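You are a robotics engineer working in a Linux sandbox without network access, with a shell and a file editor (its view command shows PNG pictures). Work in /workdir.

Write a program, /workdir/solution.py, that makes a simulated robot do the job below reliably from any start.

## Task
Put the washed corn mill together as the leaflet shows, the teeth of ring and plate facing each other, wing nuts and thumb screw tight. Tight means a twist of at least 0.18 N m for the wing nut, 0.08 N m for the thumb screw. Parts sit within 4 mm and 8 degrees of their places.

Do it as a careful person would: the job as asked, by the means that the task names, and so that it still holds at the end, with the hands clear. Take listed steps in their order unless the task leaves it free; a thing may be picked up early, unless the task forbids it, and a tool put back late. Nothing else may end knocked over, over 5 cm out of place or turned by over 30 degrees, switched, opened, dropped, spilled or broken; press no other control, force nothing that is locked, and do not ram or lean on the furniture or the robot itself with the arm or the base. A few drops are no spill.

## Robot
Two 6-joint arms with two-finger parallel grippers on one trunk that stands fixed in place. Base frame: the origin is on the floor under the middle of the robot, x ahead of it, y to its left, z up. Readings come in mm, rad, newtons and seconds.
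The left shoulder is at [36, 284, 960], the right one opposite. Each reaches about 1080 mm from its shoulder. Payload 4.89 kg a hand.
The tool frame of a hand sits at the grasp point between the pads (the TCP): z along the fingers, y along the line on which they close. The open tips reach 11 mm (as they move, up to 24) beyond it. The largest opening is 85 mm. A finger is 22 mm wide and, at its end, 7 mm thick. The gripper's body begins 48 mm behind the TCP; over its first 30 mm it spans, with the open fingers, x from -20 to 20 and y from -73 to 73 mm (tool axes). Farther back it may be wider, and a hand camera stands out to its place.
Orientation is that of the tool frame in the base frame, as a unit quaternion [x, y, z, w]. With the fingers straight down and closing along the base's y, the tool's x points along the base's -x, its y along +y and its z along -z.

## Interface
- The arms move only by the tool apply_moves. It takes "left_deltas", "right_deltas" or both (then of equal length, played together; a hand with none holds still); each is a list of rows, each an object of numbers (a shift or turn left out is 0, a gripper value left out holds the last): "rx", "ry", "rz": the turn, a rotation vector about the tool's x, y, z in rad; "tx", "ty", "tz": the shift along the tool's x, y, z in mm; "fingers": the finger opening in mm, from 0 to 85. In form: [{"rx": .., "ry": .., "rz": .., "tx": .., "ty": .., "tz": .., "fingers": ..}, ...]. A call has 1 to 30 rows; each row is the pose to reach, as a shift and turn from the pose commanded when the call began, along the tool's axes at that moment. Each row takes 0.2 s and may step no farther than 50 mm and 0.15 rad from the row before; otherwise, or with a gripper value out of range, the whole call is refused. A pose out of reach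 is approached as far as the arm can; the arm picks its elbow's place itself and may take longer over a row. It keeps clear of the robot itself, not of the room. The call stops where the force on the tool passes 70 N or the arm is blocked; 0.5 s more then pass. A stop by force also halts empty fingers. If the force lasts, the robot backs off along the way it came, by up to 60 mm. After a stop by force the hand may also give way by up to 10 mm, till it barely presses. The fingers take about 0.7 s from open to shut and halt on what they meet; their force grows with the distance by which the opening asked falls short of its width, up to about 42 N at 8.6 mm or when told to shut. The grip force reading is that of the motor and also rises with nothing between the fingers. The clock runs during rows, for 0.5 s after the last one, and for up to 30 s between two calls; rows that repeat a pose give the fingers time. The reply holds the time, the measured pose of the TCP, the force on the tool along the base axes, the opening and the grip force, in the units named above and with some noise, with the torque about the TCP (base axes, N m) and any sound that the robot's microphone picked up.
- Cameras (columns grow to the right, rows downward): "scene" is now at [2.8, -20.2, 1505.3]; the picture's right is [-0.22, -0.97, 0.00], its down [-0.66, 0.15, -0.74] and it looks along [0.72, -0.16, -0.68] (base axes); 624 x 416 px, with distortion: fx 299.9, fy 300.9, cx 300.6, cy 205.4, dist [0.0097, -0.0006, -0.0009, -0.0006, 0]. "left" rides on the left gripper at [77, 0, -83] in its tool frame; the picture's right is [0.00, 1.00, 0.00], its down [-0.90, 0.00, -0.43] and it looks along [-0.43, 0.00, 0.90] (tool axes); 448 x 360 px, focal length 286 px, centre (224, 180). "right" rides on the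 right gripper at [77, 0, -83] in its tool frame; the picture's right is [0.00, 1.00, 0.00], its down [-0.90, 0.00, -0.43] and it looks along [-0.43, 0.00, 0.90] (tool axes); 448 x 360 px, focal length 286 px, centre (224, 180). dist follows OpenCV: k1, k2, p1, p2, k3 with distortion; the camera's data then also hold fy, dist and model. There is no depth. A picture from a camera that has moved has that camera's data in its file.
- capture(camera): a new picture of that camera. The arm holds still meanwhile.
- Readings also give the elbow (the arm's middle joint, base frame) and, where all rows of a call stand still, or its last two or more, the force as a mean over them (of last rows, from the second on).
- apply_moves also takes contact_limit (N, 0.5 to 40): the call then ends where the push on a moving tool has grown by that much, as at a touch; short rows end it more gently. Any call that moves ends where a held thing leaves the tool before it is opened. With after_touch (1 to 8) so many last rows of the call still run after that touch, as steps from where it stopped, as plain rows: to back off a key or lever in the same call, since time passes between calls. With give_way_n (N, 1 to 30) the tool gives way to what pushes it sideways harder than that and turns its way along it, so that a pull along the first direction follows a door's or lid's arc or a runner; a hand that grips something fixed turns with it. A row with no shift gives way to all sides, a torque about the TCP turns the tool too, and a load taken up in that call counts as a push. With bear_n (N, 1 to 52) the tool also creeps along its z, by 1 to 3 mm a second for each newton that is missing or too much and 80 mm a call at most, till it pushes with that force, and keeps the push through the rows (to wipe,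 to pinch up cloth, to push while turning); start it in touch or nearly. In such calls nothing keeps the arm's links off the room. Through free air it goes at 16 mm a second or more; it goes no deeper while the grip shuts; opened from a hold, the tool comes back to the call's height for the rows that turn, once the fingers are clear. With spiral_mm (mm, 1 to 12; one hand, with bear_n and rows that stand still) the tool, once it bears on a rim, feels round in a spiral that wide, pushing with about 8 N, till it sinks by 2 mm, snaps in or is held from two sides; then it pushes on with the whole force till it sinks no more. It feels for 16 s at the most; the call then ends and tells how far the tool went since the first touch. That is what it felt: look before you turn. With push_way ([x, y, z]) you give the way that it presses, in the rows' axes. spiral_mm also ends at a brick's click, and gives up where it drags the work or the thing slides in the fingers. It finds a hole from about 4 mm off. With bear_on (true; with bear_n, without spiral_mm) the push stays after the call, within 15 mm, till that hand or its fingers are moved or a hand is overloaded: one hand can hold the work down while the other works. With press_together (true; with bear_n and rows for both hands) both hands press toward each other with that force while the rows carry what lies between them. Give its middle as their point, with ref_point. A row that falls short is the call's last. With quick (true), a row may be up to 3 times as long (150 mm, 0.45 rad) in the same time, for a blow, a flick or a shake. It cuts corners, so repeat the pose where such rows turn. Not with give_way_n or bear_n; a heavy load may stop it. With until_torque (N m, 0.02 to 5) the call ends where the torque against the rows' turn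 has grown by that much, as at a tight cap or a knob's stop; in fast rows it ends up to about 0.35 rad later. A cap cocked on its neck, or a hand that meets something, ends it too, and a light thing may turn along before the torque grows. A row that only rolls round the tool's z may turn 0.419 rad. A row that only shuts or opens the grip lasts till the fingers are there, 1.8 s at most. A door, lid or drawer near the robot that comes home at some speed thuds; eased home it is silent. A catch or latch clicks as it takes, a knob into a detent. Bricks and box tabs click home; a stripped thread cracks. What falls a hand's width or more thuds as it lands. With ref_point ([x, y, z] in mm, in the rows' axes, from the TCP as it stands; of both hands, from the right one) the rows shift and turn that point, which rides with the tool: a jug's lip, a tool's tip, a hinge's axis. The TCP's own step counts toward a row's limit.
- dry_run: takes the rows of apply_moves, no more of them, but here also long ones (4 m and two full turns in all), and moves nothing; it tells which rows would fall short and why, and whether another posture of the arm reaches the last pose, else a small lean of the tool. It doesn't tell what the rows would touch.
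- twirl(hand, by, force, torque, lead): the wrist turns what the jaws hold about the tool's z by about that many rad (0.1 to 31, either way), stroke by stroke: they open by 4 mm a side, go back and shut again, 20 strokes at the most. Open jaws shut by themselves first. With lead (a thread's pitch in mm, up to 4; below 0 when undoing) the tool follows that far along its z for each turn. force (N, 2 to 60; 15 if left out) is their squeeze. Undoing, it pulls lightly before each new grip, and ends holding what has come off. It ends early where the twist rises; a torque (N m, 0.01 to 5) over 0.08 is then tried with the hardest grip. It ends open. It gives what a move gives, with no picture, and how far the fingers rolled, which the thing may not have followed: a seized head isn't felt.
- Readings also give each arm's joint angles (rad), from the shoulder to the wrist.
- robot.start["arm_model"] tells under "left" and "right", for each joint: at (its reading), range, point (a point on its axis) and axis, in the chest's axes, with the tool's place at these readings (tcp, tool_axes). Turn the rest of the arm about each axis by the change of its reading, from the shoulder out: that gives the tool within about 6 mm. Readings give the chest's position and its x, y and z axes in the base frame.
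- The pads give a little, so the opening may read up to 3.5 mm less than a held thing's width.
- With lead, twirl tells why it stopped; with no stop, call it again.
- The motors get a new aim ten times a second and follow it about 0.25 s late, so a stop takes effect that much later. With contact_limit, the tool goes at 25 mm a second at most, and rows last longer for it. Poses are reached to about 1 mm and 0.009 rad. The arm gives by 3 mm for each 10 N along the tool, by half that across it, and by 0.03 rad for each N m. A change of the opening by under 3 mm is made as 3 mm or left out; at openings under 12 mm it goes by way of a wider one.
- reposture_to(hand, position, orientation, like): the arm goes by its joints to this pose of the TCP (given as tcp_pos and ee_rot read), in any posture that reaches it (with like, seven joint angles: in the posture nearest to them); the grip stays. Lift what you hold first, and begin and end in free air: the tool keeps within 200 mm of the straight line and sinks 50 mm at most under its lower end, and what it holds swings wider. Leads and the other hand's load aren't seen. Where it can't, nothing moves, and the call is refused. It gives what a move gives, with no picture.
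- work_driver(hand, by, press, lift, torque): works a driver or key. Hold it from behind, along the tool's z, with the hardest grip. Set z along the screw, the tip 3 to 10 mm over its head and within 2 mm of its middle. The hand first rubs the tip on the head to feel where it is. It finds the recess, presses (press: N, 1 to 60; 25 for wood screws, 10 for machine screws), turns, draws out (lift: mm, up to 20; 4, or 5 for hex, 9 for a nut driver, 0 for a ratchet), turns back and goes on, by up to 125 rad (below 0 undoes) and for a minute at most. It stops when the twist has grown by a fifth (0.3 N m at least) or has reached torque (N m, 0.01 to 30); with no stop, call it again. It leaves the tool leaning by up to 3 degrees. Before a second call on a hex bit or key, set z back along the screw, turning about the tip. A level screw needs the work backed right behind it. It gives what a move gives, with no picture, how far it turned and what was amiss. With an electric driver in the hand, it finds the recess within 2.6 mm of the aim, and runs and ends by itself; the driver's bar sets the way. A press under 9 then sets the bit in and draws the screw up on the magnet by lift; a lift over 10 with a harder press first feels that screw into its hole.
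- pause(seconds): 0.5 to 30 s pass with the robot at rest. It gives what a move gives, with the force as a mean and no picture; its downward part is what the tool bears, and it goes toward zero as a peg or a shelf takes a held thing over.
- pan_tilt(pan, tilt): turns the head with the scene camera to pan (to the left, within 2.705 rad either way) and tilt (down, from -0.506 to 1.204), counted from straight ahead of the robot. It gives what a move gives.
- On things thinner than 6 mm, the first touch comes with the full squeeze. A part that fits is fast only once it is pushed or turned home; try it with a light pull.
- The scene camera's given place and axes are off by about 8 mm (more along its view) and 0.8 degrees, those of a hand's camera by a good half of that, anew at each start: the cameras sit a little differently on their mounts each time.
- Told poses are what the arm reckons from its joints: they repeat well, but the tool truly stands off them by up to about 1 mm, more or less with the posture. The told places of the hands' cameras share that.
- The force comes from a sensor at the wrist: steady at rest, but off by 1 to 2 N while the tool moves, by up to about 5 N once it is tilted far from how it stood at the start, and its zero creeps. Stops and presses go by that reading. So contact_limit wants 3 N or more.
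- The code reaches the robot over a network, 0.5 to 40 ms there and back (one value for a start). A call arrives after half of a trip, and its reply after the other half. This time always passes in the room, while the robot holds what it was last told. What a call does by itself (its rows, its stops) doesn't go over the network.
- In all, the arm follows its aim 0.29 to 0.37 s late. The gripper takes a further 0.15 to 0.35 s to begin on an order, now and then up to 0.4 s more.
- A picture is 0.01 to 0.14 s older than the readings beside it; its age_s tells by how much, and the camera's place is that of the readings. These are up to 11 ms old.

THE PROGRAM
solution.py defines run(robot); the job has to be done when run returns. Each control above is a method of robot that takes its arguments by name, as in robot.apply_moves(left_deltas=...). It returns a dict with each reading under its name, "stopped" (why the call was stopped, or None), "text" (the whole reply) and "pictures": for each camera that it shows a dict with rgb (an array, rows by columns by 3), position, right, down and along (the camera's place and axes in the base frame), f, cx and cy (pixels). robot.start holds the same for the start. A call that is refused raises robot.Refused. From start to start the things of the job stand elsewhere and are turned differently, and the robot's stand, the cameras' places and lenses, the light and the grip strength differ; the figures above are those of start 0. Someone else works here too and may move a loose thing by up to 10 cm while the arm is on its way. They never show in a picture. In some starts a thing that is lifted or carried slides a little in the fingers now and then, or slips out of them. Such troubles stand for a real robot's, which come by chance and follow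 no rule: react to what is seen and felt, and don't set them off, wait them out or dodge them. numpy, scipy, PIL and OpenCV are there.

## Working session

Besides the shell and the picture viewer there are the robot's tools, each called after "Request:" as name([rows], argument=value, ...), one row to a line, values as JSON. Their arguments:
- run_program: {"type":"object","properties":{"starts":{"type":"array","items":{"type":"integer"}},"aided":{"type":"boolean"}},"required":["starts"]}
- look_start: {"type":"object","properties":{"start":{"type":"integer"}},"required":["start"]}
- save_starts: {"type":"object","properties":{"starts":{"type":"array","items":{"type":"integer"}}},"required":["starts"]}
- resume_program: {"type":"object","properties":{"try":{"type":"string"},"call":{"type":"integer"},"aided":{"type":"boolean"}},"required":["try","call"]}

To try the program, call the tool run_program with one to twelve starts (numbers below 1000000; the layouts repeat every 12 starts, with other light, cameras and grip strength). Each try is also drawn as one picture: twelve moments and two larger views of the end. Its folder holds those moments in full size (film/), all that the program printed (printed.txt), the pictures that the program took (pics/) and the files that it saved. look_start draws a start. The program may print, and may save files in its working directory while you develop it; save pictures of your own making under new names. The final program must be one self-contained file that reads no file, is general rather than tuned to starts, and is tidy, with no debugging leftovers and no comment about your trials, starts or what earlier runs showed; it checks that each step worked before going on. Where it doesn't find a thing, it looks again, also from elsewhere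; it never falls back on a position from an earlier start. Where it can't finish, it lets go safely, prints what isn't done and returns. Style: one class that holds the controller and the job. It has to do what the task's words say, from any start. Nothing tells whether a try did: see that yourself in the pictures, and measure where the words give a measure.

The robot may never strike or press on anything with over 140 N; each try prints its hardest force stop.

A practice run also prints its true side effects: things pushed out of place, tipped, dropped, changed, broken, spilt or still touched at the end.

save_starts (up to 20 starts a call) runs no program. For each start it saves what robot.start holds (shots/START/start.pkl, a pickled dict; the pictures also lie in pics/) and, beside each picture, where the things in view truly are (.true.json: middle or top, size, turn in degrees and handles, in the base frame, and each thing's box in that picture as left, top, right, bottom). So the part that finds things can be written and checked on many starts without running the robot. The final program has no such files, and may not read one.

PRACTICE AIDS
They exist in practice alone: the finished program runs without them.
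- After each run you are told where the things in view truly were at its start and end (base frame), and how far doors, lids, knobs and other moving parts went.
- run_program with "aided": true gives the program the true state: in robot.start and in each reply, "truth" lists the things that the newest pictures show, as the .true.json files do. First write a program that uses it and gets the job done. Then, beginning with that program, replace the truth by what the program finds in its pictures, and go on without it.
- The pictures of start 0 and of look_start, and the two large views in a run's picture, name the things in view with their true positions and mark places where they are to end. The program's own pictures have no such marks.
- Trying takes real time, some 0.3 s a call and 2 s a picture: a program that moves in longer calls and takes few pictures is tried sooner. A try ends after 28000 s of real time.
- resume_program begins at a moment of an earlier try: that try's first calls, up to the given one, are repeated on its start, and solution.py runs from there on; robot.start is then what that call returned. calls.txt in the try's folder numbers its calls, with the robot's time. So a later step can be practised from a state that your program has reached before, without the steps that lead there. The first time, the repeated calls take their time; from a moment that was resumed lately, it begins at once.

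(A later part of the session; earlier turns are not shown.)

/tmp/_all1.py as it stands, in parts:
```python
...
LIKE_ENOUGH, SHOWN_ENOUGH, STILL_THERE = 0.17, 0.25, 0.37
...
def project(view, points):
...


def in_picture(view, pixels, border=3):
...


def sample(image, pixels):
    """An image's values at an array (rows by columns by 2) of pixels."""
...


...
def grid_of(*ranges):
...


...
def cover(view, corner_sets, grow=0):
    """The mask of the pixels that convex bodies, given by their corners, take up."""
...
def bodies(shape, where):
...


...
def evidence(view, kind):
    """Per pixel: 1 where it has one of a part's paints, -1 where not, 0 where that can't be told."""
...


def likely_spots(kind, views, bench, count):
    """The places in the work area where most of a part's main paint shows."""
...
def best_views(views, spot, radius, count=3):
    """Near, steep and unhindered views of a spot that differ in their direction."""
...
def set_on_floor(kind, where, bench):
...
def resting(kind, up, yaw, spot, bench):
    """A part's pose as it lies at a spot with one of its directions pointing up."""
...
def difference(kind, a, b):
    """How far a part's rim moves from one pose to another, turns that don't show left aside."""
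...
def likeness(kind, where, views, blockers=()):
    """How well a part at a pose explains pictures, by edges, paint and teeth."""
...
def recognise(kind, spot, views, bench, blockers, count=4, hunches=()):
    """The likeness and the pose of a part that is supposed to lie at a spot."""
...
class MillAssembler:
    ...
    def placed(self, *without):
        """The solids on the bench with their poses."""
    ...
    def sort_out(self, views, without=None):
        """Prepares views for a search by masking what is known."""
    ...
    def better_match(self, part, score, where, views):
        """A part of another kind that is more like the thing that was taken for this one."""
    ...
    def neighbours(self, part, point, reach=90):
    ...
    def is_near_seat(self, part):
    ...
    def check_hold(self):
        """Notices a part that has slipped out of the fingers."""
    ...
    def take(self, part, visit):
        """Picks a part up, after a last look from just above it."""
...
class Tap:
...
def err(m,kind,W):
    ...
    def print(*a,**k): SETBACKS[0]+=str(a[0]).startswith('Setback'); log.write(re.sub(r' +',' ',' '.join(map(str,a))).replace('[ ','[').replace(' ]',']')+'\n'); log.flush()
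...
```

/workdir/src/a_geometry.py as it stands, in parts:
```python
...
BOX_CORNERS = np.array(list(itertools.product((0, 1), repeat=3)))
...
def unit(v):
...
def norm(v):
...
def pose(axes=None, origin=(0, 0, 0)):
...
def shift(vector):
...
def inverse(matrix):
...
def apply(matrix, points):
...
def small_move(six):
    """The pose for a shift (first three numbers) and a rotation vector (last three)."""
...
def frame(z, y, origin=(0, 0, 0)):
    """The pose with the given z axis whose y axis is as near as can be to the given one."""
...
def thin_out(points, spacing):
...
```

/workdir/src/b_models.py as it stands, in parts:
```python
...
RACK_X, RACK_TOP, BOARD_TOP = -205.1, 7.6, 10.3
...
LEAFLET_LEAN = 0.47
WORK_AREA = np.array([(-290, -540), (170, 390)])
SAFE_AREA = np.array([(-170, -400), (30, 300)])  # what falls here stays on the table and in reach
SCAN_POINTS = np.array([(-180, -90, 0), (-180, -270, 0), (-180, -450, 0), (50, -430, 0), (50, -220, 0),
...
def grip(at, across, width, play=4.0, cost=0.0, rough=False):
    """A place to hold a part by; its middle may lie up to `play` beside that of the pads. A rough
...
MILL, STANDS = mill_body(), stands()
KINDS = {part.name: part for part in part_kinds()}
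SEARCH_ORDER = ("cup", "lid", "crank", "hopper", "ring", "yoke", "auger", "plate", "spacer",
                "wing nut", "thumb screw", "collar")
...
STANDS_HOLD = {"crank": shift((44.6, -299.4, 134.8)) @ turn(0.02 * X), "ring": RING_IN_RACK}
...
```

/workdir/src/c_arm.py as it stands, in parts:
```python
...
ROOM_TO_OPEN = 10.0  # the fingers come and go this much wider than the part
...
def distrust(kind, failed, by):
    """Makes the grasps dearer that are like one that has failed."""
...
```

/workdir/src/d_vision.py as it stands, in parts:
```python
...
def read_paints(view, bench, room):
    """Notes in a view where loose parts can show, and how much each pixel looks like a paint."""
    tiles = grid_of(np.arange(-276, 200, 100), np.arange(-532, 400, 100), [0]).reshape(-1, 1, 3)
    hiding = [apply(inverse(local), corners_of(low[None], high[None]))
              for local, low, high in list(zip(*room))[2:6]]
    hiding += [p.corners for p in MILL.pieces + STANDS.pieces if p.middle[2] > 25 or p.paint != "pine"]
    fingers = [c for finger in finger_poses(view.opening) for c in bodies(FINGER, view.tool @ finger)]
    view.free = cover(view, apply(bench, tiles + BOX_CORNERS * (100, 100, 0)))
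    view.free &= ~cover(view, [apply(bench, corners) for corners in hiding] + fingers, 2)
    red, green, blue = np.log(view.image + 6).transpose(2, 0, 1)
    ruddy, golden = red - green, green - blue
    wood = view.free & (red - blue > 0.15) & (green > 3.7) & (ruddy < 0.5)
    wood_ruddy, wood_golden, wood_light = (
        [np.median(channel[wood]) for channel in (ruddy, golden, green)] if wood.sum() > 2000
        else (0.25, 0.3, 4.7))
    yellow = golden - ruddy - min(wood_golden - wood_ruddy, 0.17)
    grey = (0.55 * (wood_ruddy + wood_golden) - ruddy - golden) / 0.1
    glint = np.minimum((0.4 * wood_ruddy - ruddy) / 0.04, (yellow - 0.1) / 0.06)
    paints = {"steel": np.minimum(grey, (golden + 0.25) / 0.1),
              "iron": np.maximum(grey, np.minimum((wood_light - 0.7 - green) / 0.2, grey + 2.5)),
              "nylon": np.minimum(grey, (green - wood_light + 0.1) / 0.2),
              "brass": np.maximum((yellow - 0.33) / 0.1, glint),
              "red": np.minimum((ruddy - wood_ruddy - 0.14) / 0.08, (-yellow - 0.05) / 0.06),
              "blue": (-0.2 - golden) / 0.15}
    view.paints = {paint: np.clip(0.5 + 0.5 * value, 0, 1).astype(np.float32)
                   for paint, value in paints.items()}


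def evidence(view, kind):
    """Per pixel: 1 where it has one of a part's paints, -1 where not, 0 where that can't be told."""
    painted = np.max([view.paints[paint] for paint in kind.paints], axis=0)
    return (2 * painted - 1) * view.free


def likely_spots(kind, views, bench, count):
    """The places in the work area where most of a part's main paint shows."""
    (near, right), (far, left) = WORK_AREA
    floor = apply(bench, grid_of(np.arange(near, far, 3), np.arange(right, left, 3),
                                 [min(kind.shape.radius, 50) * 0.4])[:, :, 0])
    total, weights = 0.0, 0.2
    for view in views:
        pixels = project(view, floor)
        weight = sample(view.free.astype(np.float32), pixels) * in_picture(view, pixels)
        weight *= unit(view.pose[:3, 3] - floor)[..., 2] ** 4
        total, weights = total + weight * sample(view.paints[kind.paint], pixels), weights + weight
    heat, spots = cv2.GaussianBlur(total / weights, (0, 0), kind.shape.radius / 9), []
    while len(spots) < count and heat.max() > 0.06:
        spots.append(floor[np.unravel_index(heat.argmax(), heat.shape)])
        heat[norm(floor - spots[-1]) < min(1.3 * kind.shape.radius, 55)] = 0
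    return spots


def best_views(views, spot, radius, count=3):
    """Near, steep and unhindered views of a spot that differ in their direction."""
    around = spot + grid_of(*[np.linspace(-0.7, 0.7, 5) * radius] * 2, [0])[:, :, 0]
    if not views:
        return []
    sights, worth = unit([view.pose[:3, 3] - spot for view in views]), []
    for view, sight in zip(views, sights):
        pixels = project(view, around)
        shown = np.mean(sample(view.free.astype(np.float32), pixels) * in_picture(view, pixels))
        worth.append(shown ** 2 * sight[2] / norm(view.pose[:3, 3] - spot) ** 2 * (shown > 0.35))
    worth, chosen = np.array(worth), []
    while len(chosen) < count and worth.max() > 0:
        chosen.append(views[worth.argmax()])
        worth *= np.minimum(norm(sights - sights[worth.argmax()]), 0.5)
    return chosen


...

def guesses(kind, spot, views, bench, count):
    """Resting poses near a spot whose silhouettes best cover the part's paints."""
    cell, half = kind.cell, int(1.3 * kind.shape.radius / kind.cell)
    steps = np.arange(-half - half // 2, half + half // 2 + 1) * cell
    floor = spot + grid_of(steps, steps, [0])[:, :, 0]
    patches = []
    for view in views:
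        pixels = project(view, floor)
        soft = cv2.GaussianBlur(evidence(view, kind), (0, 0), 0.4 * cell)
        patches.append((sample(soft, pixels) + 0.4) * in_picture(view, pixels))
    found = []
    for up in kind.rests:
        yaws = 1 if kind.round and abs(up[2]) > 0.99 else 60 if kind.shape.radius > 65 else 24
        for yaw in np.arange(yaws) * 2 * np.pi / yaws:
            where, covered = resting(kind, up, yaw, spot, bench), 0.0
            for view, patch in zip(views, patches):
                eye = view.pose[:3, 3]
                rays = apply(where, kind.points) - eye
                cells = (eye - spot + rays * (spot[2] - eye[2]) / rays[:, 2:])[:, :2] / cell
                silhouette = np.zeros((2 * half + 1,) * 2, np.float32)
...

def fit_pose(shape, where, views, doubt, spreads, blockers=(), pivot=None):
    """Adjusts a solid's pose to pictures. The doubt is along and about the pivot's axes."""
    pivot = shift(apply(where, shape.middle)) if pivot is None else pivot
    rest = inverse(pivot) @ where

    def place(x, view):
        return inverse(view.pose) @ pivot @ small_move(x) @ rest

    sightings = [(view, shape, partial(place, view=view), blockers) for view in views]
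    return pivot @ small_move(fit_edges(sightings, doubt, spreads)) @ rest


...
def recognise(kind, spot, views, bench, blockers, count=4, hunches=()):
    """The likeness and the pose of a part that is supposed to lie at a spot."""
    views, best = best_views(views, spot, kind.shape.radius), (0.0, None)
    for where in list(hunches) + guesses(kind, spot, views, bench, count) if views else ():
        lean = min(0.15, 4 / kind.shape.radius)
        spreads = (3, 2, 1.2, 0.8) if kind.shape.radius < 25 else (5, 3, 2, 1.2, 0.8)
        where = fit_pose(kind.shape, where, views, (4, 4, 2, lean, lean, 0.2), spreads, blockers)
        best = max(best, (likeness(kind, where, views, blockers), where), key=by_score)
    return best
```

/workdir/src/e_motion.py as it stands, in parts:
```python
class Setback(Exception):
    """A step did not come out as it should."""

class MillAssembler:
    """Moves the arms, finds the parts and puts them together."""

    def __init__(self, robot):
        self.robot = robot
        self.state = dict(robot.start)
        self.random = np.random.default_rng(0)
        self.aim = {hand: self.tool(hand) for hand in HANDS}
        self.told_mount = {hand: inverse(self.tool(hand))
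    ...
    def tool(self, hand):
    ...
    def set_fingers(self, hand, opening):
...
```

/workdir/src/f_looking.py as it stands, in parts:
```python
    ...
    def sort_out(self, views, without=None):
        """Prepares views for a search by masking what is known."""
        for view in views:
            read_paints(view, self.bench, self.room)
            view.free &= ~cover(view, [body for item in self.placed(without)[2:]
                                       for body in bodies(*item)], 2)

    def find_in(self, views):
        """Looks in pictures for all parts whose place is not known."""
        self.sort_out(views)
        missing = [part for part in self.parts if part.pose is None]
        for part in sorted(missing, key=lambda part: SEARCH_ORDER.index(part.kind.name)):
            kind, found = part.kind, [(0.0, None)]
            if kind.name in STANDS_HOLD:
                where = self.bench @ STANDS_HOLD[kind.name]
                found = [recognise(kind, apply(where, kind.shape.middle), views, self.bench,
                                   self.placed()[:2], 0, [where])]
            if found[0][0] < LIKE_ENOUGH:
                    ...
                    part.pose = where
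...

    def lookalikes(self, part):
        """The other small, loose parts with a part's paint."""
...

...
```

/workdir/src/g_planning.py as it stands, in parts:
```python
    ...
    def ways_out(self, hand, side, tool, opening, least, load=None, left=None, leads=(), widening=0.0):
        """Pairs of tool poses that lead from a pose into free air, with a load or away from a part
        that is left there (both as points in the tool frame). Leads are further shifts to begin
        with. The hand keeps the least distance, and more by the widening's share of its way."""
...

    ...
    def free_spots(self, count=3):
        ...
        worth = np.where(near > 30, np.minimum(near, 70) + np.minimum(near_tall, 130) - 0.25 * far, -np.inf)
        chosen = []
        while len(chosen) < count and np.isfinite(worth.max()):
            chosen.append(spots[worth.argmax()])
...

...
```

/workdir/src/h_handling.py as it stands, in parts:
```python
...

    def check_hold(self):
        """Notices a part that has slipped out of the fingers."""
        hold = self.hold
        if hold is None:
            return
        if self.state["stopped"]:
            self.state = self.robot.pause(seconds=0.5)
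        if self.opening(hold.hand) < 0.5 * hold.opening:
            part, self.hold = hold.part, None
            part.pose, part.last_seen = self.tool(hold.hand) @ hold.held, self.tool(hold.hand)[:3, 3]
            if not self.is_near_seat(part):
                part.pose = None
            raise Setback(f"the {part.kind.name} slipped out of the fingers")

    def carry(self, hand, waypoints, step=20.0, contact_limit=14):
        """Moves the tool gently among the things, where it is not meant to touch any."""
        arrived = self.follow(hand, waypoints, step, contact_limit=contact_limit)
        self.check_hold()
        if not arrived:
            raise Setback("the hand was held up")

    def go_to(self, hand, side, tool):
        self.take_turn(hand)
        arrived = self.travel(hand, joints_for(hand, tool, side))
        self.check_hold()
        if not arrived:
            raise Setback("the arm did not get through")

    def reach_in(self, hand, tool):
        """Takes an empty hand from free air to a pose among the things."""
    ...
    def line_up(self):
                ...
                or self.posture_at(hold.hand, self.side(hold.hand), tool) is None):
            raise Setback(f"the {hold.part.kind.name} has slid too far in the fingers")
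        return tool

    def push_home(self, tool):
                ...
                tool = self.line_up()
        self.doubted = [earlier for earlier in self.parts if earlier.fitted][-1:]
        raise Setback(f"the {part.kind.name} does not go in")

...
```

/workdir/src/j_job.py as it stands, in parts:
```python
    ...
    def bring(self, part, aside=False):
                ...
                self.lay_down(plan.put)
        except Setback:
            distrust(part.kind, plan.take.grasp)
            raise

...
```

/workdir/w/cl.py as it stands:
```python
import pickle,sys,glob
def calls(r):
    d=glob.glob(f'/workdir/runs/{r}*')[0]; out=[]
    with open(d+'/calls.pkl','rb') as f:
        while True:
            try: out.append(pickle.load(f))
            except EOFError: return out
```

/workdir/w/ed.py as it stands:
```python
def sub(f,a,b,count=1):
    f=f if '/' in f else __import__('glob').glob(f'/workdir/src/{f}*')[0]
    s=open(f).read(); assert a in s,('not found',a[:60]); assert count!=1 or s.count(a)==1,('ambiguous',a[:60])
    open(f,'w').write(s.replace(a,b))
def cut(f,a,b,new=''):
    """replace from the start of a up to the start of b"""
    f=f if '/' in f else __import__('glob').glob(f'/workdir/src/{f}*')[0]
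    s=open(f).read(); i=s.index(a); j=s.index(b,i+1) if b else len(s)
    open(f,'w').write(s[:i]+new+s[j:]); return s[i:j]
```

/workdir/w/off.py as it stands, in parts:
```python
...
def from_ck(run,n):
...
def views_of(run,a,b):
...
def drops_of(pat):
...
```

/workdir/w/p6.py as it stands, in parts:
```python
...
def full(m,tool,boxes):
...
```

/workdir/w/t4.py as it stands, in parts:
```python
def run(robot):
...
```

```bash
cd /workdir && cat > /tmp/q.py <<'E'
exec(open('/workdir/w/cl.py').read())
import glob,os,re,collections
C=collections.Counter()
for d in sorted(glob.glob('/workdir/runs/029*')+glob.glob('/workdir/runs/030*')):
    for c in calls(os.path.basename(d)):
        r=c['state']
        if c['name']!='capture' and r.get('stopped'):
            C[re.sub(r'[-\d.]+','#',str(r['stopped']))[:150]]+=1
            if 'left the' in str(r['stopped']): print(d[-6:],c['n'],r['left_gripper_width'],r['right_gripper_width'],end='; ')
print()
for k,v in C.most_common(): print(v,k)
E
OMP_NUM_THREADS=1 python /tmp/q.py 2>&1 | tail -20; sed -n 95,259p src/a_geometry.py
```

```text
tart62 288 85.2 21.6; tart62 407 43.6 22.4; tart63 57 0.0 85.1; tart64 573 18.4 85.2; tart65 89 2.8 85.1; tart68 127 30.1 85.1; tart68 148 46.8 85.1; tart68 190 0.0 85.1; tart68 406 22.0 43.9; tart68 592 33.1 0.0; tart72 176 29.5 85.3; tart72 178 0.0 85.3; tart72 298 0.0 85.3; tart72 348 0.0 85.3; tart72 466 0.0 85.3; tart72 467 0.0 85.3; tart72 929 33.8 18.4; tart73 101 0.0 85.3; tart73 127 32.1 85.3; tart73 300 0.0 85.3; tart73 873 0.0 85.3; tart79 124 0.0 85.1; tart79 219 0.0 85.1; tart79 540 0.0 84.8; tart81 216 0.0 85.2; tart81 381 85.2 0.0; tart81 518 85.2 0.0; tart81 634 42.8 22.0; tart81 899 85.2 0.0; tart81 910 85.2 0.0; tart82 172 0.0 24.8; 
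65 stopped in row # (left hand): the force on the tool changed by as much as was asked; the commanded pose now lies on the row's line, as far along as th
36 stopped in row # (right hand): the force on the tool changed by as much as was asked; the commanded pose now lies on the row's line, as far along as t
22 stopped in row # (left hand): the held thing left the tool; the commanded pose is now the measured one
9 stopped in row # (right hand): the held thing left the tool; the commanded pose is now the measured one
8 stopped in row # (left hand): the torque grew by the amount asked; the commanded pose is now the measured one
5 stopped in row # (right hand): the torque grew by the amount asked; the commanded pose is now the measured one
1 stopped in row # (left hand): the force on the tool passed its limit at # N (the readings are from after the stop); the commanded pose is now the meas


def swing(a, b):
    """The rotation vector of the shortest turn that takes direction a to direction b."""
    axis = np.cross(a, b)
    if norm(axis) < 1e-9:
        axis = np.cross(a, X if abs(unit(a)[0]) < 0.9 else Y)
    return unit(axis) * angle_between(a, b)


def direction(azimuth, lean):
    """The unit vector that leans from straight up toward an azimuth."""
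    return np.array([np.sin(lean) * np.cos(azimuth), np.sin(lean) * np.sin(azimuth), np.cos(lean)])


def wrap(angle, period=2 * np.pi):
    return (angle + period / 2) % period - period / 2


def corners_of(low, high):
    return (low[:, None] + (high - low)[:, None] * BOX_CORNERS).reshape(-1, 3)


def box_distance(points, low, high):
    """Signed distances of points from boxes that are square to the axes; arrays broadcast."""
    beyond = np.maximum(low - points, points - high)
    return norm(np.maximum(beyond, 0)) + np.minimum(beyond.max(axis=-1), 0)


# --------------------------------------------------------------------------------------- solids

def hull(points, paint, crease=50 * DEG):
    """A convex piece: its corners, face planes, triangles, and edges with their two normals."""
    points = np.asarray(points, float)
    shape = ConvexHull(points)
    normals = shape.equations[:, :3]
    face, corner = np.nonzero(shape.neighbors > np.arange(len(normals))[:, None])
    other = shape.neighbors[face, corner]
    bend = np.einsum("ij,ij->i", normals[face], normals[other])
    edges = np.stack([points[shape.simplices[face, (corner + 1) % 3]],
                      points[shape.simplices[face, (corner + 2) % 3]],
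                      normals[face], normals[other]], axis=1)
    real = bend < 0.99999
    distinct = np.unique(shape.equations.round(4), axis=0, return_index=True)[1]
    return SimpleNamespace(corners=points[shape.vertices], planes=shape.equations[distinct],
                           triangles=points[shape.simplices], edges=edges[real],
                           sharp=bend[real] < np.cos(crease), paint=paint, bore=None)


def block(xs, ys, zs, paint, bevel=0.0):
    corners = np.array(list(itertools.product(xs, ys, zs)), float)
    if not bevel:
        return hull(corners, paint)
    inward = bevel * np.sign(corners.mean(axis=0) - corners)
    return hull(np.vstack([corners + inward * (1 - axis) for axis in (X, Y, Z)]), paint)


def slab(axis, span, outline, paint):
    """A convex outline, given in the two other coordinates, drawn out along axis 0, 1 or 2."""
    return hull([np.insert(np.array(p, float), axis, end) for p in outline for end in span], paint)


def rod(axis, stations, widths, paint, at=(0, 0), bore=None, floor=0.0):
    """A round piece along axis 0, 1 or 2, with a diameter (and bore) at each of its stations."""
    def circles(places, diameters):
        count = 4 * int(np.ceil(np.sqrt(np.max(diameters)) * 1.3))
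        angles = np.arange(count) * 2 * np.pi / count
        circle = np.c_[np.cos(angles), np.sin(angles)] / 2
        return np.vstack([np.insert(circle * width + at, axis, place, axis=1)
                          for place, width in zip(places, np.broadcast_to(diameters, len(places)))])

    piece = hull(circles(stations, widths), paint)
    if bore is not None:
        piece.bore = hull(circles((stations[0] + floor, *stations[1:]), bore), paint)
    return piece


def depth_in(piece, points):
    """How deep points lie in a piece's material; below zero outside of it."""
    depth = -(points @ piece.planes[:, :3].T + piece.planes[:, 3]).max(axis=1)
    return np.minimum(depth, -depth_in(piece.bore, points)) if piece.bore else depth


def thin_out(points, spacing):
    return points[np.unique(np.floor(points / spacing), axis=0, return_index=True)[1]]


def skin_of(piece, spacing):
    """Points spread over a piece's surface."""
    points = []
    for a, b, c in np.vstack([piece.triangles] + ([piece.bore.triangles] if piece.bore else [])):
        a, b, c = min(((a, b, c), (b, c, a), (c, a, b)), key=lambda t: norm(t[1] - t[2]))
        along = np.linspace(0, 1, int(max(norm(b - a), norm(c - a)) / spacing) + 2)[:, None, None]
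        across = np.linspace(b, c, int(norm(c - b) / spacing) + 2)
        points.append((a + along * (across - a)).reshape(-1, 3))
    points = np.vstack(points)
    if piece.bore:
        probes = 0.3 * np.array(list(itertools.product((-1, 1), repeat=3)))
        points = points[np.any([depth_in(piece, points + p) > 0 for p in probes], axis=0)]
    return points


def solid(pieces, spacing=1.5):
    """A thing made of convex pieces, with points along its edges. A piece without paint only
    takes up room."""
    edges = np.vstack([p.edges for p in pieces if p.paint]
                      + [p.bore.edges[p.bore.sharp] for p in pieces if p.bore])
    sharp = np.concatenate([p.sharp for p in pieces if p.paint])
    rim = np.arange(len(edges)) >= len(sharp)
    sharp = np.r_[sharp, np.ones(rim.sum(), bool)]
    lengths = norm(edges[:, 1] - edges[:, 0])
    counts = np.maximum(1, np.round(lengths / spacing)).astype(int)
    index = np.repeat(np.arange(len(edges)), counts)
    share = np.concatenate([(np.arange(n) + 0.5) / n for n in counts])[:, None]
    points = edges[index, 0] * (1 - share) + edges[index, 1] * share
    outside = np.all([depth_in(p, points) < 0.05 for p in pieces], axis=0)
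    index, points = index[outside], points[outside]
    corners = np.vstack([p.corners for p in pieces])
    middle = (corners.min(axis=0) + corners.max(axis=0)) / 2
    for piece in pieces:
        piece.middle = (piece.corners.min(axis=0) + piece.corners.max(axis=0)) / 2
        piece.radius = norm(piece.corners - piece.middle).max()
    return SimpleNamespace(
        pieces=pieces, points=points, tangents=unit(edges[index, 1] - edges[index, 0]),
        normals=edges[index, 2:], sharp=sharp[index], rim=rim[index],
        lengths=(lengths / counts)[index], corners=corners[ConvexHull(corners).vertices],
        middle=middle, radius=norm(corners - middle).max(), spacing=spacing, skin=None)


def skin(shape):
    if shape.skin is None:
        shape.skin = thin_out(np.vstack([skin_of(p, shape.spacing) for p in shape.pieces]),
                              shape.spacing)
    return shape.skin


def crossing(piece, eye, rays):
    """Where rays from an eye enter and leave a convex piece, in multiples of their lengths."""
    height = (piece.planes[:, :3] @ eye + piece.planes[:, 3])[:, None]
    slope = piece.planes[:, :3] @ rays.T
    slope[np.abs(slope) < 1e-9] = 1e-9
    where = -height / slope
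    return np.where(slope < 0, where, 0).max(axis=0), np.where(slope > 0, where, 1e9).min(axis=0)


def first_hit(shape, eye, rays, graze=0.0):
    """For unit rays: the distance to the solid (inf for a miss) and the piece that is met."""
    nearest, met = np.full(len(rays), np.inf), np.full(len(rays), -1)
    for number, piece in enumerate(shape.pieces):
        toward = piece.middle - eye
        near = np.nonzero(toward @ toward - (rays @ toward) ** 2 < piece.radius ** 2)[0]
        if not len(near):
            continue
        enter, leave = crossing(piece, eye, rays[near])
        if piece.bore:
            first, last = crossing(piece.bore, eye, rays[near])
            enter = np.where((first < enter + 0.01) & (last > enter), last, enter)
        hit = (leave > enter + graze + 0.02) & (enter < nearest[near])
        nearest[near[hit]], met[near[hit]] = enter[hit], number
    return nearest, met


def hidden_by(shape, eye, points):
    sight = points - eye
    return first_hit(shape, eye, unit(sight), graze=0.3)[0] < norm(sight) - 0.6
```

```bash
cd /workdir && for x in 029_start62:288 029_start62:407 029_start64:573 029_start68:406 030_start72:176 030_start73:127 030_start72:929 030_start81:634; do echo "== $x"; grep -B2 -A2 "^\[${x#*:}\]" runs/${x%:*}*/log.txt | cut -c1-170; done
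```

```text
== 029_start62:288
[287] apply_moves stopped in row 10 (right hand): the torque grew by the amount asked; the commanded pose is now the measured one
 stroke 0.1 0 155 [0.2 -0.2 0.9] [0.07 0.09 0.32] 19.6
[288] apply_moves stopped in row 2 (right hand): the held thing left the tool; the commanded pose is now the measured one
 firm 0.04 0.199 [-0.24 0.01 0.18] [0.8 0.5 -0.6] 4.4
 firm 0.08 0.25 [-0.28 0.05 0.23] [0.9 0.1 -0.1] 4.4
== 029_start62:407
[406] apply_moves stopped in row 8 (right hand): the torque grew by the amount asked; the commanded pose is now the measured one
 stroke 0.8 0 166 [0.3 1.1 0.6] [-0.14 0.06 0.13] 19.2
[407] apply_moves stopped in row 2 (right hand): the held thing left the tool; the commanded pose is now the measured one
 firm 0.04 0.17 [-0.12 -0.02 0.15] [-0.3 -1. -0.1] 4.0
 firm 0.08 0.23 [0.11 0.03 0.21] [-0.2 -0.6 0.] 4.4
== 029_start64:573
[572] apply_moves stopped in row 25 (left hand): the torque grew by the amount asked; the commanded pose is now the measured one
 stroke 0.1 0 22 [0.2 0.3 0.7] [-0.05 0.09 0.13] 17.2
[573] apply_moves stopped in row 2 (left hand): the held thing left the tool; the commanded pose is now the measured one
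 firm 0.04 0.12 [-0.18 0.01 0.13] [-0.1 0.7 1.4] 4.3
 firm 0.08 0.14 [-0.07 0. 0.15] [0. 0.2 0.9] 4.3
== 029_start68:406
[405] apply_moves stopped in row 24 (left hand): the torque grew by the amount asked; the commanded pose is now the measured one
 stroke 0.8 0 36 [0. 2.1 0.8] [-0.22 0.08 0.11] 20.9
[406] apply_moves stopped in row 2 (left hand): the held thing left the tool; the commanded pose is now the measured one
 firm 0.04 0.169 [-0.36 -0.1 0.11] [5.2 0. 0.3] 4.9
 firm 0.08 0.181 [-0.33 -0.12 0.12] [4.9 -0.2 0.7] 4.9
== 030_start72:176
 at grasp [0.15 -0.36 0.62 0. 0. 0.] [-0.2 0.1 0.4]
 closed 58 56.2 22.9 [-0.5 -0.2 0.3]
[176] apply_moves stopped in row 4 (left hand): the held thing left the tool; the commanded pose is now the measured one
Setback: the hand was held up.
== checkpoint 177 clock 431.9 cpu 59 pic 22 MB 230
== 030_start73:127
 closed 58 55.9 28.5 [0.4 1.4 2.]
 lifted 55.9 [0.8 1.7 -0.7] [-0.19 0.11 -0.09]
[127] apply_moves heard: thud|stopped in row 19 (left hand): the held thing left the tool; the commanded pose is now the measured one
Setback: the ring slipped out of the fingers.
== checkpoint 128 clock 300.0 cpu 47 pic 15 MB 227
== 030_start72:929
[928] apply_moves stopped in row 8 (right hand): the torque grew by the amount asked; the commanded pose is now the measured one
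 stroke 0.9 0 164 [0.9 0.3 0.9] [0.05 0.14 0.12] 17.3
[929] apply_moves stopped in row 2 (right hand): the held thing left the tool; the commanded pose is now the measured one
 firm 0.04 -0.01 [0. 0.13 0.] [1.2 0. 0.8] 4.3
 firm 0.08 0.08 [0.01 0.09 0.09] [0.9 -0.1 1.3] 4.3
== 030_start81:634
[633] apply_moves stopped in row 8 (right hand): the torque grew by the amount asked; the commanded pose is now the measured one
 stroke 0.9 0 167 [1. 0.9 0.2] [-0.04 0.12 0.21] 20.4
[634] apply_moves stopped in row 2 (right hand): the held thing left the tool; the commanded pose is now the measured one
 firm 0.04 0.19 [0.09 0.17 0.18] [0.8 0.1 -0.4] 4.4
 firm 0.08 0.23 [0.02 0.15 0.22] [1. 0. -0.1] 4.4
```

```bash
cd /workdir && cp -r src /tmp/src_bak6 && cat > /tmp/e1.py <<'E'
exec(open('/workdir/w/ed.py').read())
sub('e_','''class MillAssembler:''','''class Slip(Setback):
    """A part has slipped in the fingers, or out of them."""


class MillAssembler:''')
sub('j_','''        except Setback:
            distrust(part.kind, plan.take.grasp)
''','''        except Setback as setback:
            distrust(part.kind, plan.take.grasp, 0.15 if isinstance(setback, Slip) else 1.5)
''')
cut('h_','    def check_hold','    def carry','''    def check_hold(self):
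        """Notices by the fingers' opening that a part has slipped. What is still caught between
        them is let go if it has next to no way to fall."""
        hold = self.hold
        if hold is None:
            return
        if self.state["stopped"]:
            self.state = self.robot.pause(seconds=0.8)
        part, opening = hold.part, self.opening(hold.hand)
        if opening > max(hold.opening - 4, hold.opening / 2):
            return
        part.pose = self.tool(hold.hand) @ hold.held
        aloft = (part.pose - set_on_floor(part.kind, part.pose, self.bench))[2, 3] > 20
        if opening > 2 and aloft and not self.is_near_seat(part):
            hold.opening, hold.slid = opening, np.inf
            raise Slip(f"the {part.kind.name} has turned in the fingers")
        self.hold, part.last_seen = None, apply(part.pose, part.kind.shape.middle)
        if opening > 2:
            self.set_fingers(hold.hand, hold.grasp.grip.width + ROOM_TO_OPEN)
        if self.is_by_mill(part):
            self.doubt_last_part()
        if not self.is_near_seat(part):
            part.pose = None
        raise Slip(f"the {part.kind.name} slipped out of the fingers")

    def doubt_last_part(self):
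        self.doubted = [part for part in self.parts if part.fitted][-1:]

''')
sub('h_','''        self.doubted = [earlier for earlier in self.parts if earlier.fitted][-1:]
''','''        self.doubt_last_part()
''')
sub('h_','''            raise Setback(f"the {hold.part.kind.name} has slid too far in the fingers")''','''            raise Slip(f"the {hold.part.kind.name} has slid too far in the fingers")''')
E
python /tmp/e1.py; cat > /tmp/q.py <<'E'
exec(open('/workdir/w/off.py').read())
for i,d in enumerate(drops_of('030')): print(i,d.run[4:],d.n,d.name,d.at,end=' | ')
print()
for k in KINDS.values(): print(k.name,round(k.shape.radius),round(k.cell,1),len(k.points),len(k.coarse))
E
OMP_NUM_THREADS=1 python /tmp/q.py | sed -E 's/\.([] ])/\1/g; s/ +/ /g'
```

```text
0 72 77 auger [ 1 -50 149] | 1 72 105 ring [-82 123 3] | 2 72 132 ring [-111 192 3] | 3 72 196 plate [-47 121 9] | 4 72 224 plate [-95 106 9] | 5 72 322 collar [-144 115 8] | 6 72 350 collar [-99 53 10] | 7 72 384 cup [-84 17 24] | 8 72 436 yoke [-22 219 18] | 9 72 469 yoke [ 0 72 144] | 10 72 560 spacer [-137 -139 13] | 11 72 610 lid [ -60 -250 23] | 12 72 634 crank [ 13 -268 13] | 13 72 665 crank [ -7 230 13] | 14 72 693 lid [-130 134 18] | 15 72 788 thumb screw [ -87 -255 6] | 16 72 815 thumb screw [ -70 -252 6] | 17 72 964 hopper [ -97 -424 38] | 18 72 991 hopper [ -85 -136 31] | 19 72 1131 cup [-93 24 17] | 20 73 75 auger [ 0 -51 148] | 21 73 102 ring [-95 21 27] | 22 73 166 plate [-74 -36 17] | 23 73 217 collar [216 65 9] | 24 73 323 yoke [ 14 241 25] | 25 73 357 yoke [ -0 71 143] | 26 73 404 wing nut [-163 -136 6] | 27 73 458 wing nut [-149 -328 10] | 28 73 584 spacer [-137 -224 12] | 29 73 612 spacer [ -69 -191 5] | 30 73 668 lid [-191 174 29] | 31 73 699 hopper [-117 -392 30] | 32 73 723 crank [ 126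 -358 12] | 33 73 750 crank [ 117 -366 12] | 34 73 875 thumb screw [-149 -184 5] | 35 73 902 thumb screw [ -23 -127 14] | 36 73 1070 hopper [ 0 -45 213] | 37 73 1098 lid [-153 308 17] | 38 79 60 auger [-115 282 16] | 39 79 142 ring [-60 90 29] | 40 79 180 ring [ 3 27 41] | 41 79 319 yoke [ 2 230 18] | 42 79 396 wing nut [-158 -206 7] | 43 79 443 wing nut [-134 210 7] | 44 79 558 wing nut [-115 62 7] | 45 79 597 wing nut [-121 46 7] | 46 79 637 hopper [-500 -520 -709] | 47 79 727 cup [-120 18 24] | 48 79 769 cup [-128 17 24] | 49 81 76 auger [ -0 -50 149] | 50 81 108 ring [ 14 183 3] | 51 81 139 ring [ 10 180 3] | 52 81 242 plate [21 8 26] | 53 81 274 plate [-2 23 21] | 54 81 412 yoke [ -1 72 144] | 55 81 438 wing nut [-141 -66 7] | 56 81 492 wing nut [ -71 -247 7] | 57 81 520 wing nut [-173 -96 15] | 58 81 694 crank [ -76 -152 29] | 59 81 725 crank [-167 92 17] | 60 81 807 thumb screw [ -71 -263 6] | 61 81 844 thumb screw [-121 307 6] | 62 81 927 hopper [ -86 -403 31] | 63 81 965 hopper [ -0 -45 214] | 64 81 999 lid [ -1 -46 262] | 65 81 1030 cup [-77 259 17] | 66 82 63 auger [ -3 123 19] | 67 82 101 cup [-120 264 22] | 
auger 97 3.1 3270 703
ring 29 1.7 1727 616
plate 30 1.7 3003 1050
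collar 13 1.1 1932 709
yoke 71 2.6 2966 744
wing nut 19 1.4 1449 409
spacer 15 1.2 2176 803
crank 78 2.8 2848 794
thumb screw 18 1.3 1181 353
hopper 62 2.5 7423 2403
lid 51 2.2 5654 2075
cup 35 1.8 5726 1554
```

```bash
cd /workdir && cat > /tmp/e1.py <<'E'
exec(open('/workdir/w/ed.py').read())
sub('d_','''    patches = []
    for view in views:
        pixels = project(view, floor)
        soft = cv2.GaussianBlur(evidence(view, kind), (0, 0), 0.4 * cell)
        patches.append((sample(soft, pixels) + 0.4) * in_picture(view, pixels))
    found = []
''','''    patches, found = [patch_of(view, kind, floor, cell) for view in views], []
''')
sub('d_','''def guesses(kind''','''def patch_of(view, kind, places, cell):
    """For a grid of places: how much it speaks for a pose that the part's silhouette covers them."""
    pixels = project(view, places)
    soft = cv2.GaussianBlur(evidence(view, kind), (0, 0), 0.4 * cell)
    return (sample(soft, pixels) + 0.4) * in_picture(view, pixels)


def guesses(kind''')
sub('d_','''def fit_pose(''','''def tumbled_guesses(kind, spot, views, bench, count):
    """Like the guesses, but in any tilt. Random poses are shaken ever more gently, and the better
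    ones are kept."""
    random, radius = np.random.default_rng(0), kind.shape.radius
    cell = kind.cell * np.sqrt(len(kind.coarse) / 110)
    points = np.float32(thin_out(kind.points - kind.shape.middle, 0.8 * cell).T)
    half = int(2 * radius / cell)
    square = grid_of(*[np.arange(-half, half + 1) * cell] * 2, [0])[:, :, 0]
    screens = [frame(spot - view.pose[:3, 3], view.pose[:3, 1], spot) for view in views]
    patches = [patch_of(view, kind, apply(screen, square), cell) for view, screen in zip(views, screens)]

    def covered(axes, offsets):
        cloud = np.float32(axes) @ points + np.float32(offsets)[..., None]
        total = 3 * np.minimum(cloud[:, 2].min(axis=1) + spot[2] - bench[2, 3] + 1, 0)
        for view, screen, patch in zip(views, screens, patches):
            local = np.float32(screen[:3, :3].T) @ cloud
            cells = local[:, :2] / (cell + local[:, 2:] * cell / norm(spot - view.pose[:3, 3]))
            cells = np.clip(cells + half + 0.5, 0, 2 * half).astype(int)
            silhouettes = np.zeros((len(cloud), *patch.shape), np.float32)
            silhouettes[np.arange(len(cloud))[:, None], cells[:, 0], cells[:, 1]] = 1
            total += np.tensordot(silhouettes, np.float32(patch))
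        return total

    axes = Rotation.from_quat(random.normal(size=(300, 4))).as_matrix()
    offsets, scores = np.zeros((300, 3)), np.full(300, -np.inf)
    for shake in np.geomspace(0.3, 0.03, 60):
        trial = (Rotation.from_rotvec(random.normal(size=offsets.shape) * shake).as_matrix() @ axes,
                 offsets + random.normal(size=offsets.shape) * shake * radius * 0.6)
        tried = covered(*trial)
        better = tried > scores
        axes[better], offsets[better], scores[better] = trial[0][better], trial[1][better], tried[better]
        kept = np.argsort(-scores)[:max(int(0.93 * len(scores)), 30)]
        axes, offsets, scores = axes[kept], offsets[kept], scores[kept]
    return distinct(kind, (pose(turned, spot + offset) @ shift(-kind.shape.middle)
                           for turned, offset in zip(axes, offsets)), count)


def fit_pose(''')
cut('d_','''    chosen = []
    for covered, *lie''','def tumbled_guesses','''    return distinct(kind, (resting(kind, *lie, bench) for covered, *lie in
                           sorted(found, key=by_score, reverse=True) if covered > 0), count)


''')
sub('d_','''def patch_of(''','''def distinct(kind, poses, count):
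    """The first so many poses that differ from those before them."""
    chosen = []
    for where in poses:
        if len(chosen) == count:
            break
        if all(difference(kind, where, known) > 0.33 * kind.shape.radius for known in chosen):
            chosen.append(where)
    return chosen


def patch_of(''')
sub('d_','''        best = max(best, (likeness(kind, where, views, blockers), where), key=by_score)
    return best
''','''        best = max(best, (likeness(kind, where, views, blockers), where), key=by_score)
    return best


def settle(kind, starts, views, blockers, rate, shakes):
    """The best rated pose that fits lead to, from some starts and from the best one shaken."""
    random, shape = np.random.default_rng(0), kind.shape
    doubt = [0.06 * shape.radius + 2] * 3 + [0.15] * 3

    def fitted(start):
        where = fit_pose(shape, start, views, doubt, (5, 3, 2, 1.2, 0.8)[shape.radius < 25:], blockers)
        return rate(where), where

    best = max(map(fitted, starts), key=by_score)
    for _ in range(shakes):
        middle = shift(apply(best[1], shape.middle))
        shaken = middle @ small_move(random.normal(size=6) * doubt * random.uniform(0.3, 1.2))
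        best = max(best, fitted(shaken @ inverse(middle) @ best[1]), key=by_score)
    return best


def recognise_tumbled(kind, spot, views, bench, blockers, hunches=()):
    """The likeness and the pose of a part that may lean or hang anyhow at a spot."""
    views = best_views(views, spot, kind.shape.radius)
    if not views:
        return 0.0, None
    return settle(kind, [*hunches, *tumbled_guesses(kind, spot, views, bench, 6)], views, blockers,
                  partial(likeness, kind, views=views, blockers=blockers), 10)
''')
sub('d_','[shape.radius < 25:]','[int(shape.radius < 25):]')
E
python /tmp/e1.py; cat > w/d1.py <<'E'
# recognition of dropped parts in the LOOK views of a t10 run: d1.py RUN i,j|all nviews
exec(open('/workdir/w/off.py').read())
D=drops_of(sys.argv[1]); idx=range(len(D)) if sys.argv[2]=='all' else eval('['+sys.argv[2]+']'); nv=eval(sys.argv[3]); ims=[]
for i in idx:
    d=D[i]
    if d.at[2]>100 or d.at[2]<0: continue
    m=from_ck(d.run,d.ck); V=views_of(d.run,d.n,d.ck)[nv]; k=KINDS[d.name]; at=apply(m.bench,d.at)
    p=[p for p in m.parts if p.kind is k and not p.fitted][0]; p.pose=None
    m.sort_out(V); spot=np.r_[at[:2]+np.array([.15,-.1])*k.shape.radius,740+min(k.shape.radius,50)*.4]; bl=m.neighbours(p,spot)
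    t=time.time(); a=recognise(k,spot,V,m.bench,bl); t1=time.time(); b=recognise_tumbled(k,spot,V,m.bench,bl); t2=time.time()
    f=lambda r:'none' if r[1] is None else '%.2f e%.0f g%.0f'%(r[0],norm(apply(r[1],k.shape.middle)-at),(r[1]-set_on_floor(k,r[1],m.bench))[2,3])
    print(i,d.name[:5],len(best_views(V,spot,k.shape.radius)),f(a),'|',f(b),'' if a[1] is None or b[1] is None else 'd%.0f'%difference(k,a[1],b[1]),'%.0f/%.0fs'%(t1-t,t2-t1),flush=True)
E
export OMP_NUM_THREADS=1; (python w/d1.py 030 '*range(0,34)' 'slice(1,3)' > /tmp/o1 2>&1 & python w/d1.py 030 '*range(34,68)' 'slice(1,3)' > /tmp/o2 2>&1; wait); cat /tmp/o1 /tmp/o2
```

```text
1 ring 2 0.67 e1 g-0 | 0.67 e1 g-0 d0 0/0s
2 ring 2 0.67 e1 g-0 | 0.67 e1 g-0 d0 0/0s
3 plate 2 0.57 e1 g-1 | 0.38 e2 g-5 d10 0/0s
4 plate 2 0.57 e1 g-1 | 0.57 e1 g-1 d1 0/0s
5 colla 2 0.56 e1 g-0 | 0.56 e1 g-0 d0 0/0s
6 colla 1 0.53 e1 g-1 | 0.47 e4 g-0 d7 0/0s
7 cup 2 0.65 e1 g-2 | 0.66 e1 g-2 d0 0/0s
8 yoke 2 0.59 e1 g-0 | 0.59 e1 g-0 d0 1/1s
10 space 2 0.55 e1 g-1 | 0.55 e1 g-1 d0 0/0s
11 lid 2 0.48 e1 g-1 | 0.48 e1 g-1 d0 0/0s
12 crank 2 0.39 e0 g-1 | 0.18 e66 g-4 d223 1/1s
13 crank 2 0.45 e1 g-1 | 0.02 e131 g101 d283 1/0s
14 lid 2 0.54 e1 g-7 | 0.54 e1 g-7 d0 0/0s
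15 thumb 2 0.42 e1 g-2 | 0.42 e1 g-2 d1 0/0s
16 thumb 2 0.43 e1 g-2 | 0.43 e2 g-2 d1 0/0s
17 hoppe 2 0.52 e1 g-0 | 0.54 e1 g-0 d0 0/1s
18 hoppe 2 0.26 e14 g2 | 0.52 e1 g-3 d15 0/1s
19 cup 2 0.34 e4 g-5 | 0.62 e1 g-2 d50 0/0s
21 ring 2 0.45 e1 g-2 | 0.45 e1 g-2 d0 0/0s
22 plate 2 0.52 e1 g-1 | 0.52 e1 g-1 d0 0/1s
23 colla 2 0.52 e2 g-1 | 0.46 e4 g-1 d21 0/0s
24 yoke 2 0.43 e1 g-1 | 0.25 e14 g-5 d156 1/1s
26 wing  2 0.51 e1 g-1 | 0.51 e1 g-1 d0 0/0s
27 wing  2 0.59 e1 g-1 | 0.59 e2 g-1 d0 0/0s
28 space 2 0.64 e2 g-1 | 0.64 e1 g-1 d0 0/0s
29 space 2 0.53 e1 g-1 | 0.53 e1 g-1 d0 0/0s
30 lid 2 0.51 e1 g4 | 0.52 e1 g5 d0 0/0s
31 hoppe 2 0.58 e0 g-2 | 0.58 e0 g-2 d0 0/0s
32 crank 2 0.45 e2 g-1 | 0.00 e113 g88 d268 1/1s
33 crank 2 0.44 e1 g-1 | 0.00 e115 g88 d252 1/1s
34 thumb 2 0.43 e2 g1 | 0.45 e1 g-0 d3 0/0s
35 thumb 2 0.43 e1 g-0 | 0.43 e1 g-0 d1 0/0s
37 lid 2 0.49 e1 g-6 | 0.49 e1 g-6 d0 0/0s
38 auger 2 0.47 e3 g-2 | 0.32 e71 g18 d97 0/0s
39 ring 2 0.37 e0 g-0 | 0.38 e0 g-0 d0 0/0s
40 ring 2 0.08 e18 g0 | 0.12 e32 g-7 d76 0/0s
41 yoke 2 0.62 e1 g-1 | 0.62 e1 g-1 d0 1/1s
42 wing  2 0.38 e2 g-1 | 0.38 e2 g-1 d1 0/0s
43 wing  2 0.50 e2 g-1 | 0.50 e2 g-1 d2 0/0s
44 wing  2 0.51 e1 g-1 | 0.51 e1 g-1 d1 0/0s
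45 wing  2 0.55 e0 g-0 | 0.56 e0 g-0 d0 0/0s
47 cup 2 0.55 e0 g-1 | 0.55 e0 g-1 d0 0/0s
48 cup 2 0.52 e2 g-1 | 0.53 e1 g-1 d3 0/0s
50 ring 2 0.58 e1 g-1 | 0.59 e1 g-1 d0 0/0s
51 ring 1 0.62 e1 g-1 | 0.64 e4 g-3 d3 0/0s
52 plate 1 0.54 e7 g1 | 0.56 e2 g4 d5 0/0s
53 plate 2 0.43 e5 g-4 | 0.46 e3 g-3 d4 0/0s
55 wing  2 0.46 e1 g-1 | 0.47 e0 g-0 d1 0/0s
56 wing  2 0.52 e1 g-1 | 0.53 e1 g-1 d0 0/0s
57 wing  2 0.53 e1 g-1 | 0.54 e1 g-1 d1 0/0s
58 crank 2 0.17 e22 g-9 | 0.39 e1 g-0 d55 1/1s
59 crank 2 0.47 e1 g-1 | 0.47 e1 g-1 d0 1/1s
60 thumb 2 0.47 e1 g-1 | 0.48 e1 g-1 d0 0/0s
61 thumb 2 0.44 e2 g-1 | 0.44 e2 g-2 d5 0/0s
62 hoppe 2 0.58 e1 g-2 | 0.58 e1 g-2 d0 0/0s
65 cup 2 0.64 e1 g-1 | 0.64 e1 g-1 d0 0/0s
66 auger 2 0.55 e3 g-1 | 0.14 e149 g125 d342 0/0s
67 cup 2 0.54 e1 g-2 | 0.54 e1 g-2 d0 0/0s
```

```bash
cd /workdir && cat > /tmp/e1.py <<'E'
exec(open('/workdir/w/ed.py').read())
sub('d_','''        total = 3 * np.minimum(cloud[:, 2].min(axis=1) + spot[2] - bench[2, 3] + 1, 0)
''','''        lowest = height + cloud[:, 2].min(axis=1)
        total = -3 * (np.abs(lowest - np.clip(lowest, -1, BOARD_TOP if height < PERCHED else np.inf))
                      + np.maximum(norm(offsets) - radius, 0))
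''')
sub('d_','''    random, radius = np.random.default_rng(0), kind.shape.radius
    cell = kind.cell''','''    random, radius, height = np.random.default_rng(0), kind.shape.radius, spot[2] - bench[2, 3]
    cell = kind.cell''')
cut('d_','def likely_spots','def best_views','''def likely_spots(kind, views, places, count, possible=True):
    """Where, in a grid of places, most of a part's main paint shows."""
    total, weights, rows = 0.0, 0.2, places.reshape(len(places), -1, 3)
    for view in views:
        pixels = project(view, rows)
        weight = sample(view.free.astype(np.float32), pixels) * in_picture(view, pixels)
        weight *= unit(view.pose[:3, 3] - rows)[..., 2] ** 4
        total, weights = total + weight * sample(view.paints[kind.paint], pixels), weights + weight
    blur = kind.shape.radius / 3 / norm(places[1, 0, 0] - places[0, 0, 0])
    heat, spots = gaussian_filter((total / weights).reshape(places.shape[:3]), blur) * possible, []
    while len(spots) < count and heat.max() > 0.06:
        spots.append(places[np.unravel_index(heat.argmax(), heat.shape)])
        heat[norm(places - spots[-1]) < min(1.3 * kind.shape.radius, 55)] = 0
    return spots


''')
sub('d_','''    view.paints = {paint: np.clip(0.5 + 0.5 * value, 0, 1).astype(np.float32)
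                   for paint, value in paints.items()}
''','''    view.paints = {paint: np.clip(0.5 + 0.5 * value, 0, 1).astype(np.float32)
                   for paint, value in paints.items()}


def mask_known(view, items):
    """Masks known solids in a view. In front of them only a vivid paint not their own still tells."""
    view.free &= ~cover(view, [body for item in items for body in bodies(*item)], 2)
    for paint in ("brass", "red", "blue"):
        own = [apply(where, piece.corners) for shape, where in items
               for piece in shape.pieces if piece.paint == paint]
        view.free |= view.table & (view.paints[paint] > 0.7) & ~cover(view, own, 3)
''')
sub('d_','''    view.free = cover(view, apply(bench, tiles + BOX_CORNERS * (100, 100, 0)))
    view.free &= ~cover(view, [apply(bench, corners) for corners in hiding] + fingers, 2)
''','''    view.table = cover(view, apply(bench, tiles + BOX_CORNERS * (100, 100, 0)))
    view.table &= ~cover(view, [apply(bench, corners) for corners in hiding] + fingers, 2)
    view.free = view.table & ~cover(view, [apply(bench, piece.corners) for piece in MILL.pieces + STANDS.pieces
                                           if piece.middle[2] > 25 or piece.paint != "pine"], 2)
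''')
sub('d_','''    hiding += [p.corners for p in MILL.pieces + STANDS.pieces if p.middle[2] > 25 or p.paint != "pine"]
''','')
sub('d_','np.arange(-276, 200, 100), np.arange(-532, 400, 100)','np.arange(-276, 300, 100), np.arange(-532, 500, 100)')
sub('f_','''            view.free &= ~cover(view, [body for item in self.placed(without)[2:]
                                       for body in bodies(*item)], 2)
''','''            mask_known(view, self.placed(without)[2:])
''')
sub('b_','''WORK_AREA = np.array([(-290, -540), (170, 390)])
''','''WORK_AREA = np.arange(-290, 280, 3), np.arange(-540, 530, 3)
ROUND_THE_MILL = np.arange(-90, 91, 5), np.arange(-190, 170, 5), np.arange(60, 300, 5)
PERCHED = 55.0  # a part whose middle is higher than this does not lie on the table
''')
cut('f_','    def find_in','    def lookalikes','''    def candidates(self, kind, views):
        """Likenesses and poses of what may be a part, from the usual ways to lie to the odd ones."""
        if kind.name in STANDS_HOLD:
            where = self.bench @ STANDS_HOLD[kind.name]
            yield recognise(kind, apply(where, kind.shape.middle), views, self.bench, self.placed()[:2], 0, [where])
        floor = apply(self.bench, grid_of(*WORK_AREA, [min(kind.shape.radius, 50) * 0.4]))
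        spots = likely_spots(kind, views, floor, {"brass": 5, "steel": 4}.get(kind.paint, 3))
        yield from sorted((recognise(kind, spot, views, self.bench, self.placed()[:1]) for spot in spots),
                          key=by_score, reverse=True)
        aloft = apply(self.bench, grid_of(*ROUND_THE_MILL))
        held_up = np.isfinite(self.cloud.query(aloft, distance_upper_bound=kind.shape.radius)[0])
        spots = spots[:3] + likely_spots(kind, views, aloft, 2 * (len(views) > 1), held_up)
        yield from sorted((recognise_tumbled(kind, spot, views, self.bench, self.neighbours(None, spot))
                           for spot in spots), key=by_score, reverse=True)

    def find_in(self, views):
        """Looks in pictures for all parts whose place is not known."""
        self.sort_out(views)
        missing = [part for part in self.parts if part.pose is None and views]
        for part in sorted(missing, key=lambda part: SEARCH_ORDER.index(part.kind.name)):
            tried = []  #DBG
            for score, where in self.candidates(part.kind, views):
                tried.append(score)  #DBG
                if score > LIKE_ENOUGH and self.better_match(part, score, where, views) is None:
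                    part.pose = where
                    for view in views:
                        view.free &= ~cover(view, bodies(part.kind.shape, where), 2)
                    break
            print("found", part.kind.name, np.array(tried), err(self, part.kind, part.pose))  #DBG

''')
E
python /tmp/e1.py; head -30 src/a_geometry.py
```

```text
"""Puts the corn mill together with two arms, the head camera and the two hand cameras.

Lengths are in mm, angles in rad, and poses are 4 x 4 matrices in the robot's base frame unless
their name says otherwise. The bench frame has its origin on the table top under the face of the
mill's flange: x points to the back of the table, y along the barrel toward its mouth, z up.
"""
import itertools
from functools import partial
from types import SimpleNamespace

import cv2
import numpy as np
from scipy.sparse.csgraph import dijkstra
from scipy.spatial import ConvexHull, cKDTree
from scipy.spatial.transform import Rotation

X, Y, Z = np.eye(3)
HANDS = ("left", "right")
DEG = np.pi / 180
BOX_CORNERS = np.array(list(itertools.product((0, 1), repeat=3)))


# ---------------------------------------------------------------------------------------- poses

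def unit(v):
    v = np.asarray(v, float)
    return v / np.maximum(np.linalg.norm(v, axis=-1, keepdims=True), 1e-12)


def norm(v):
```

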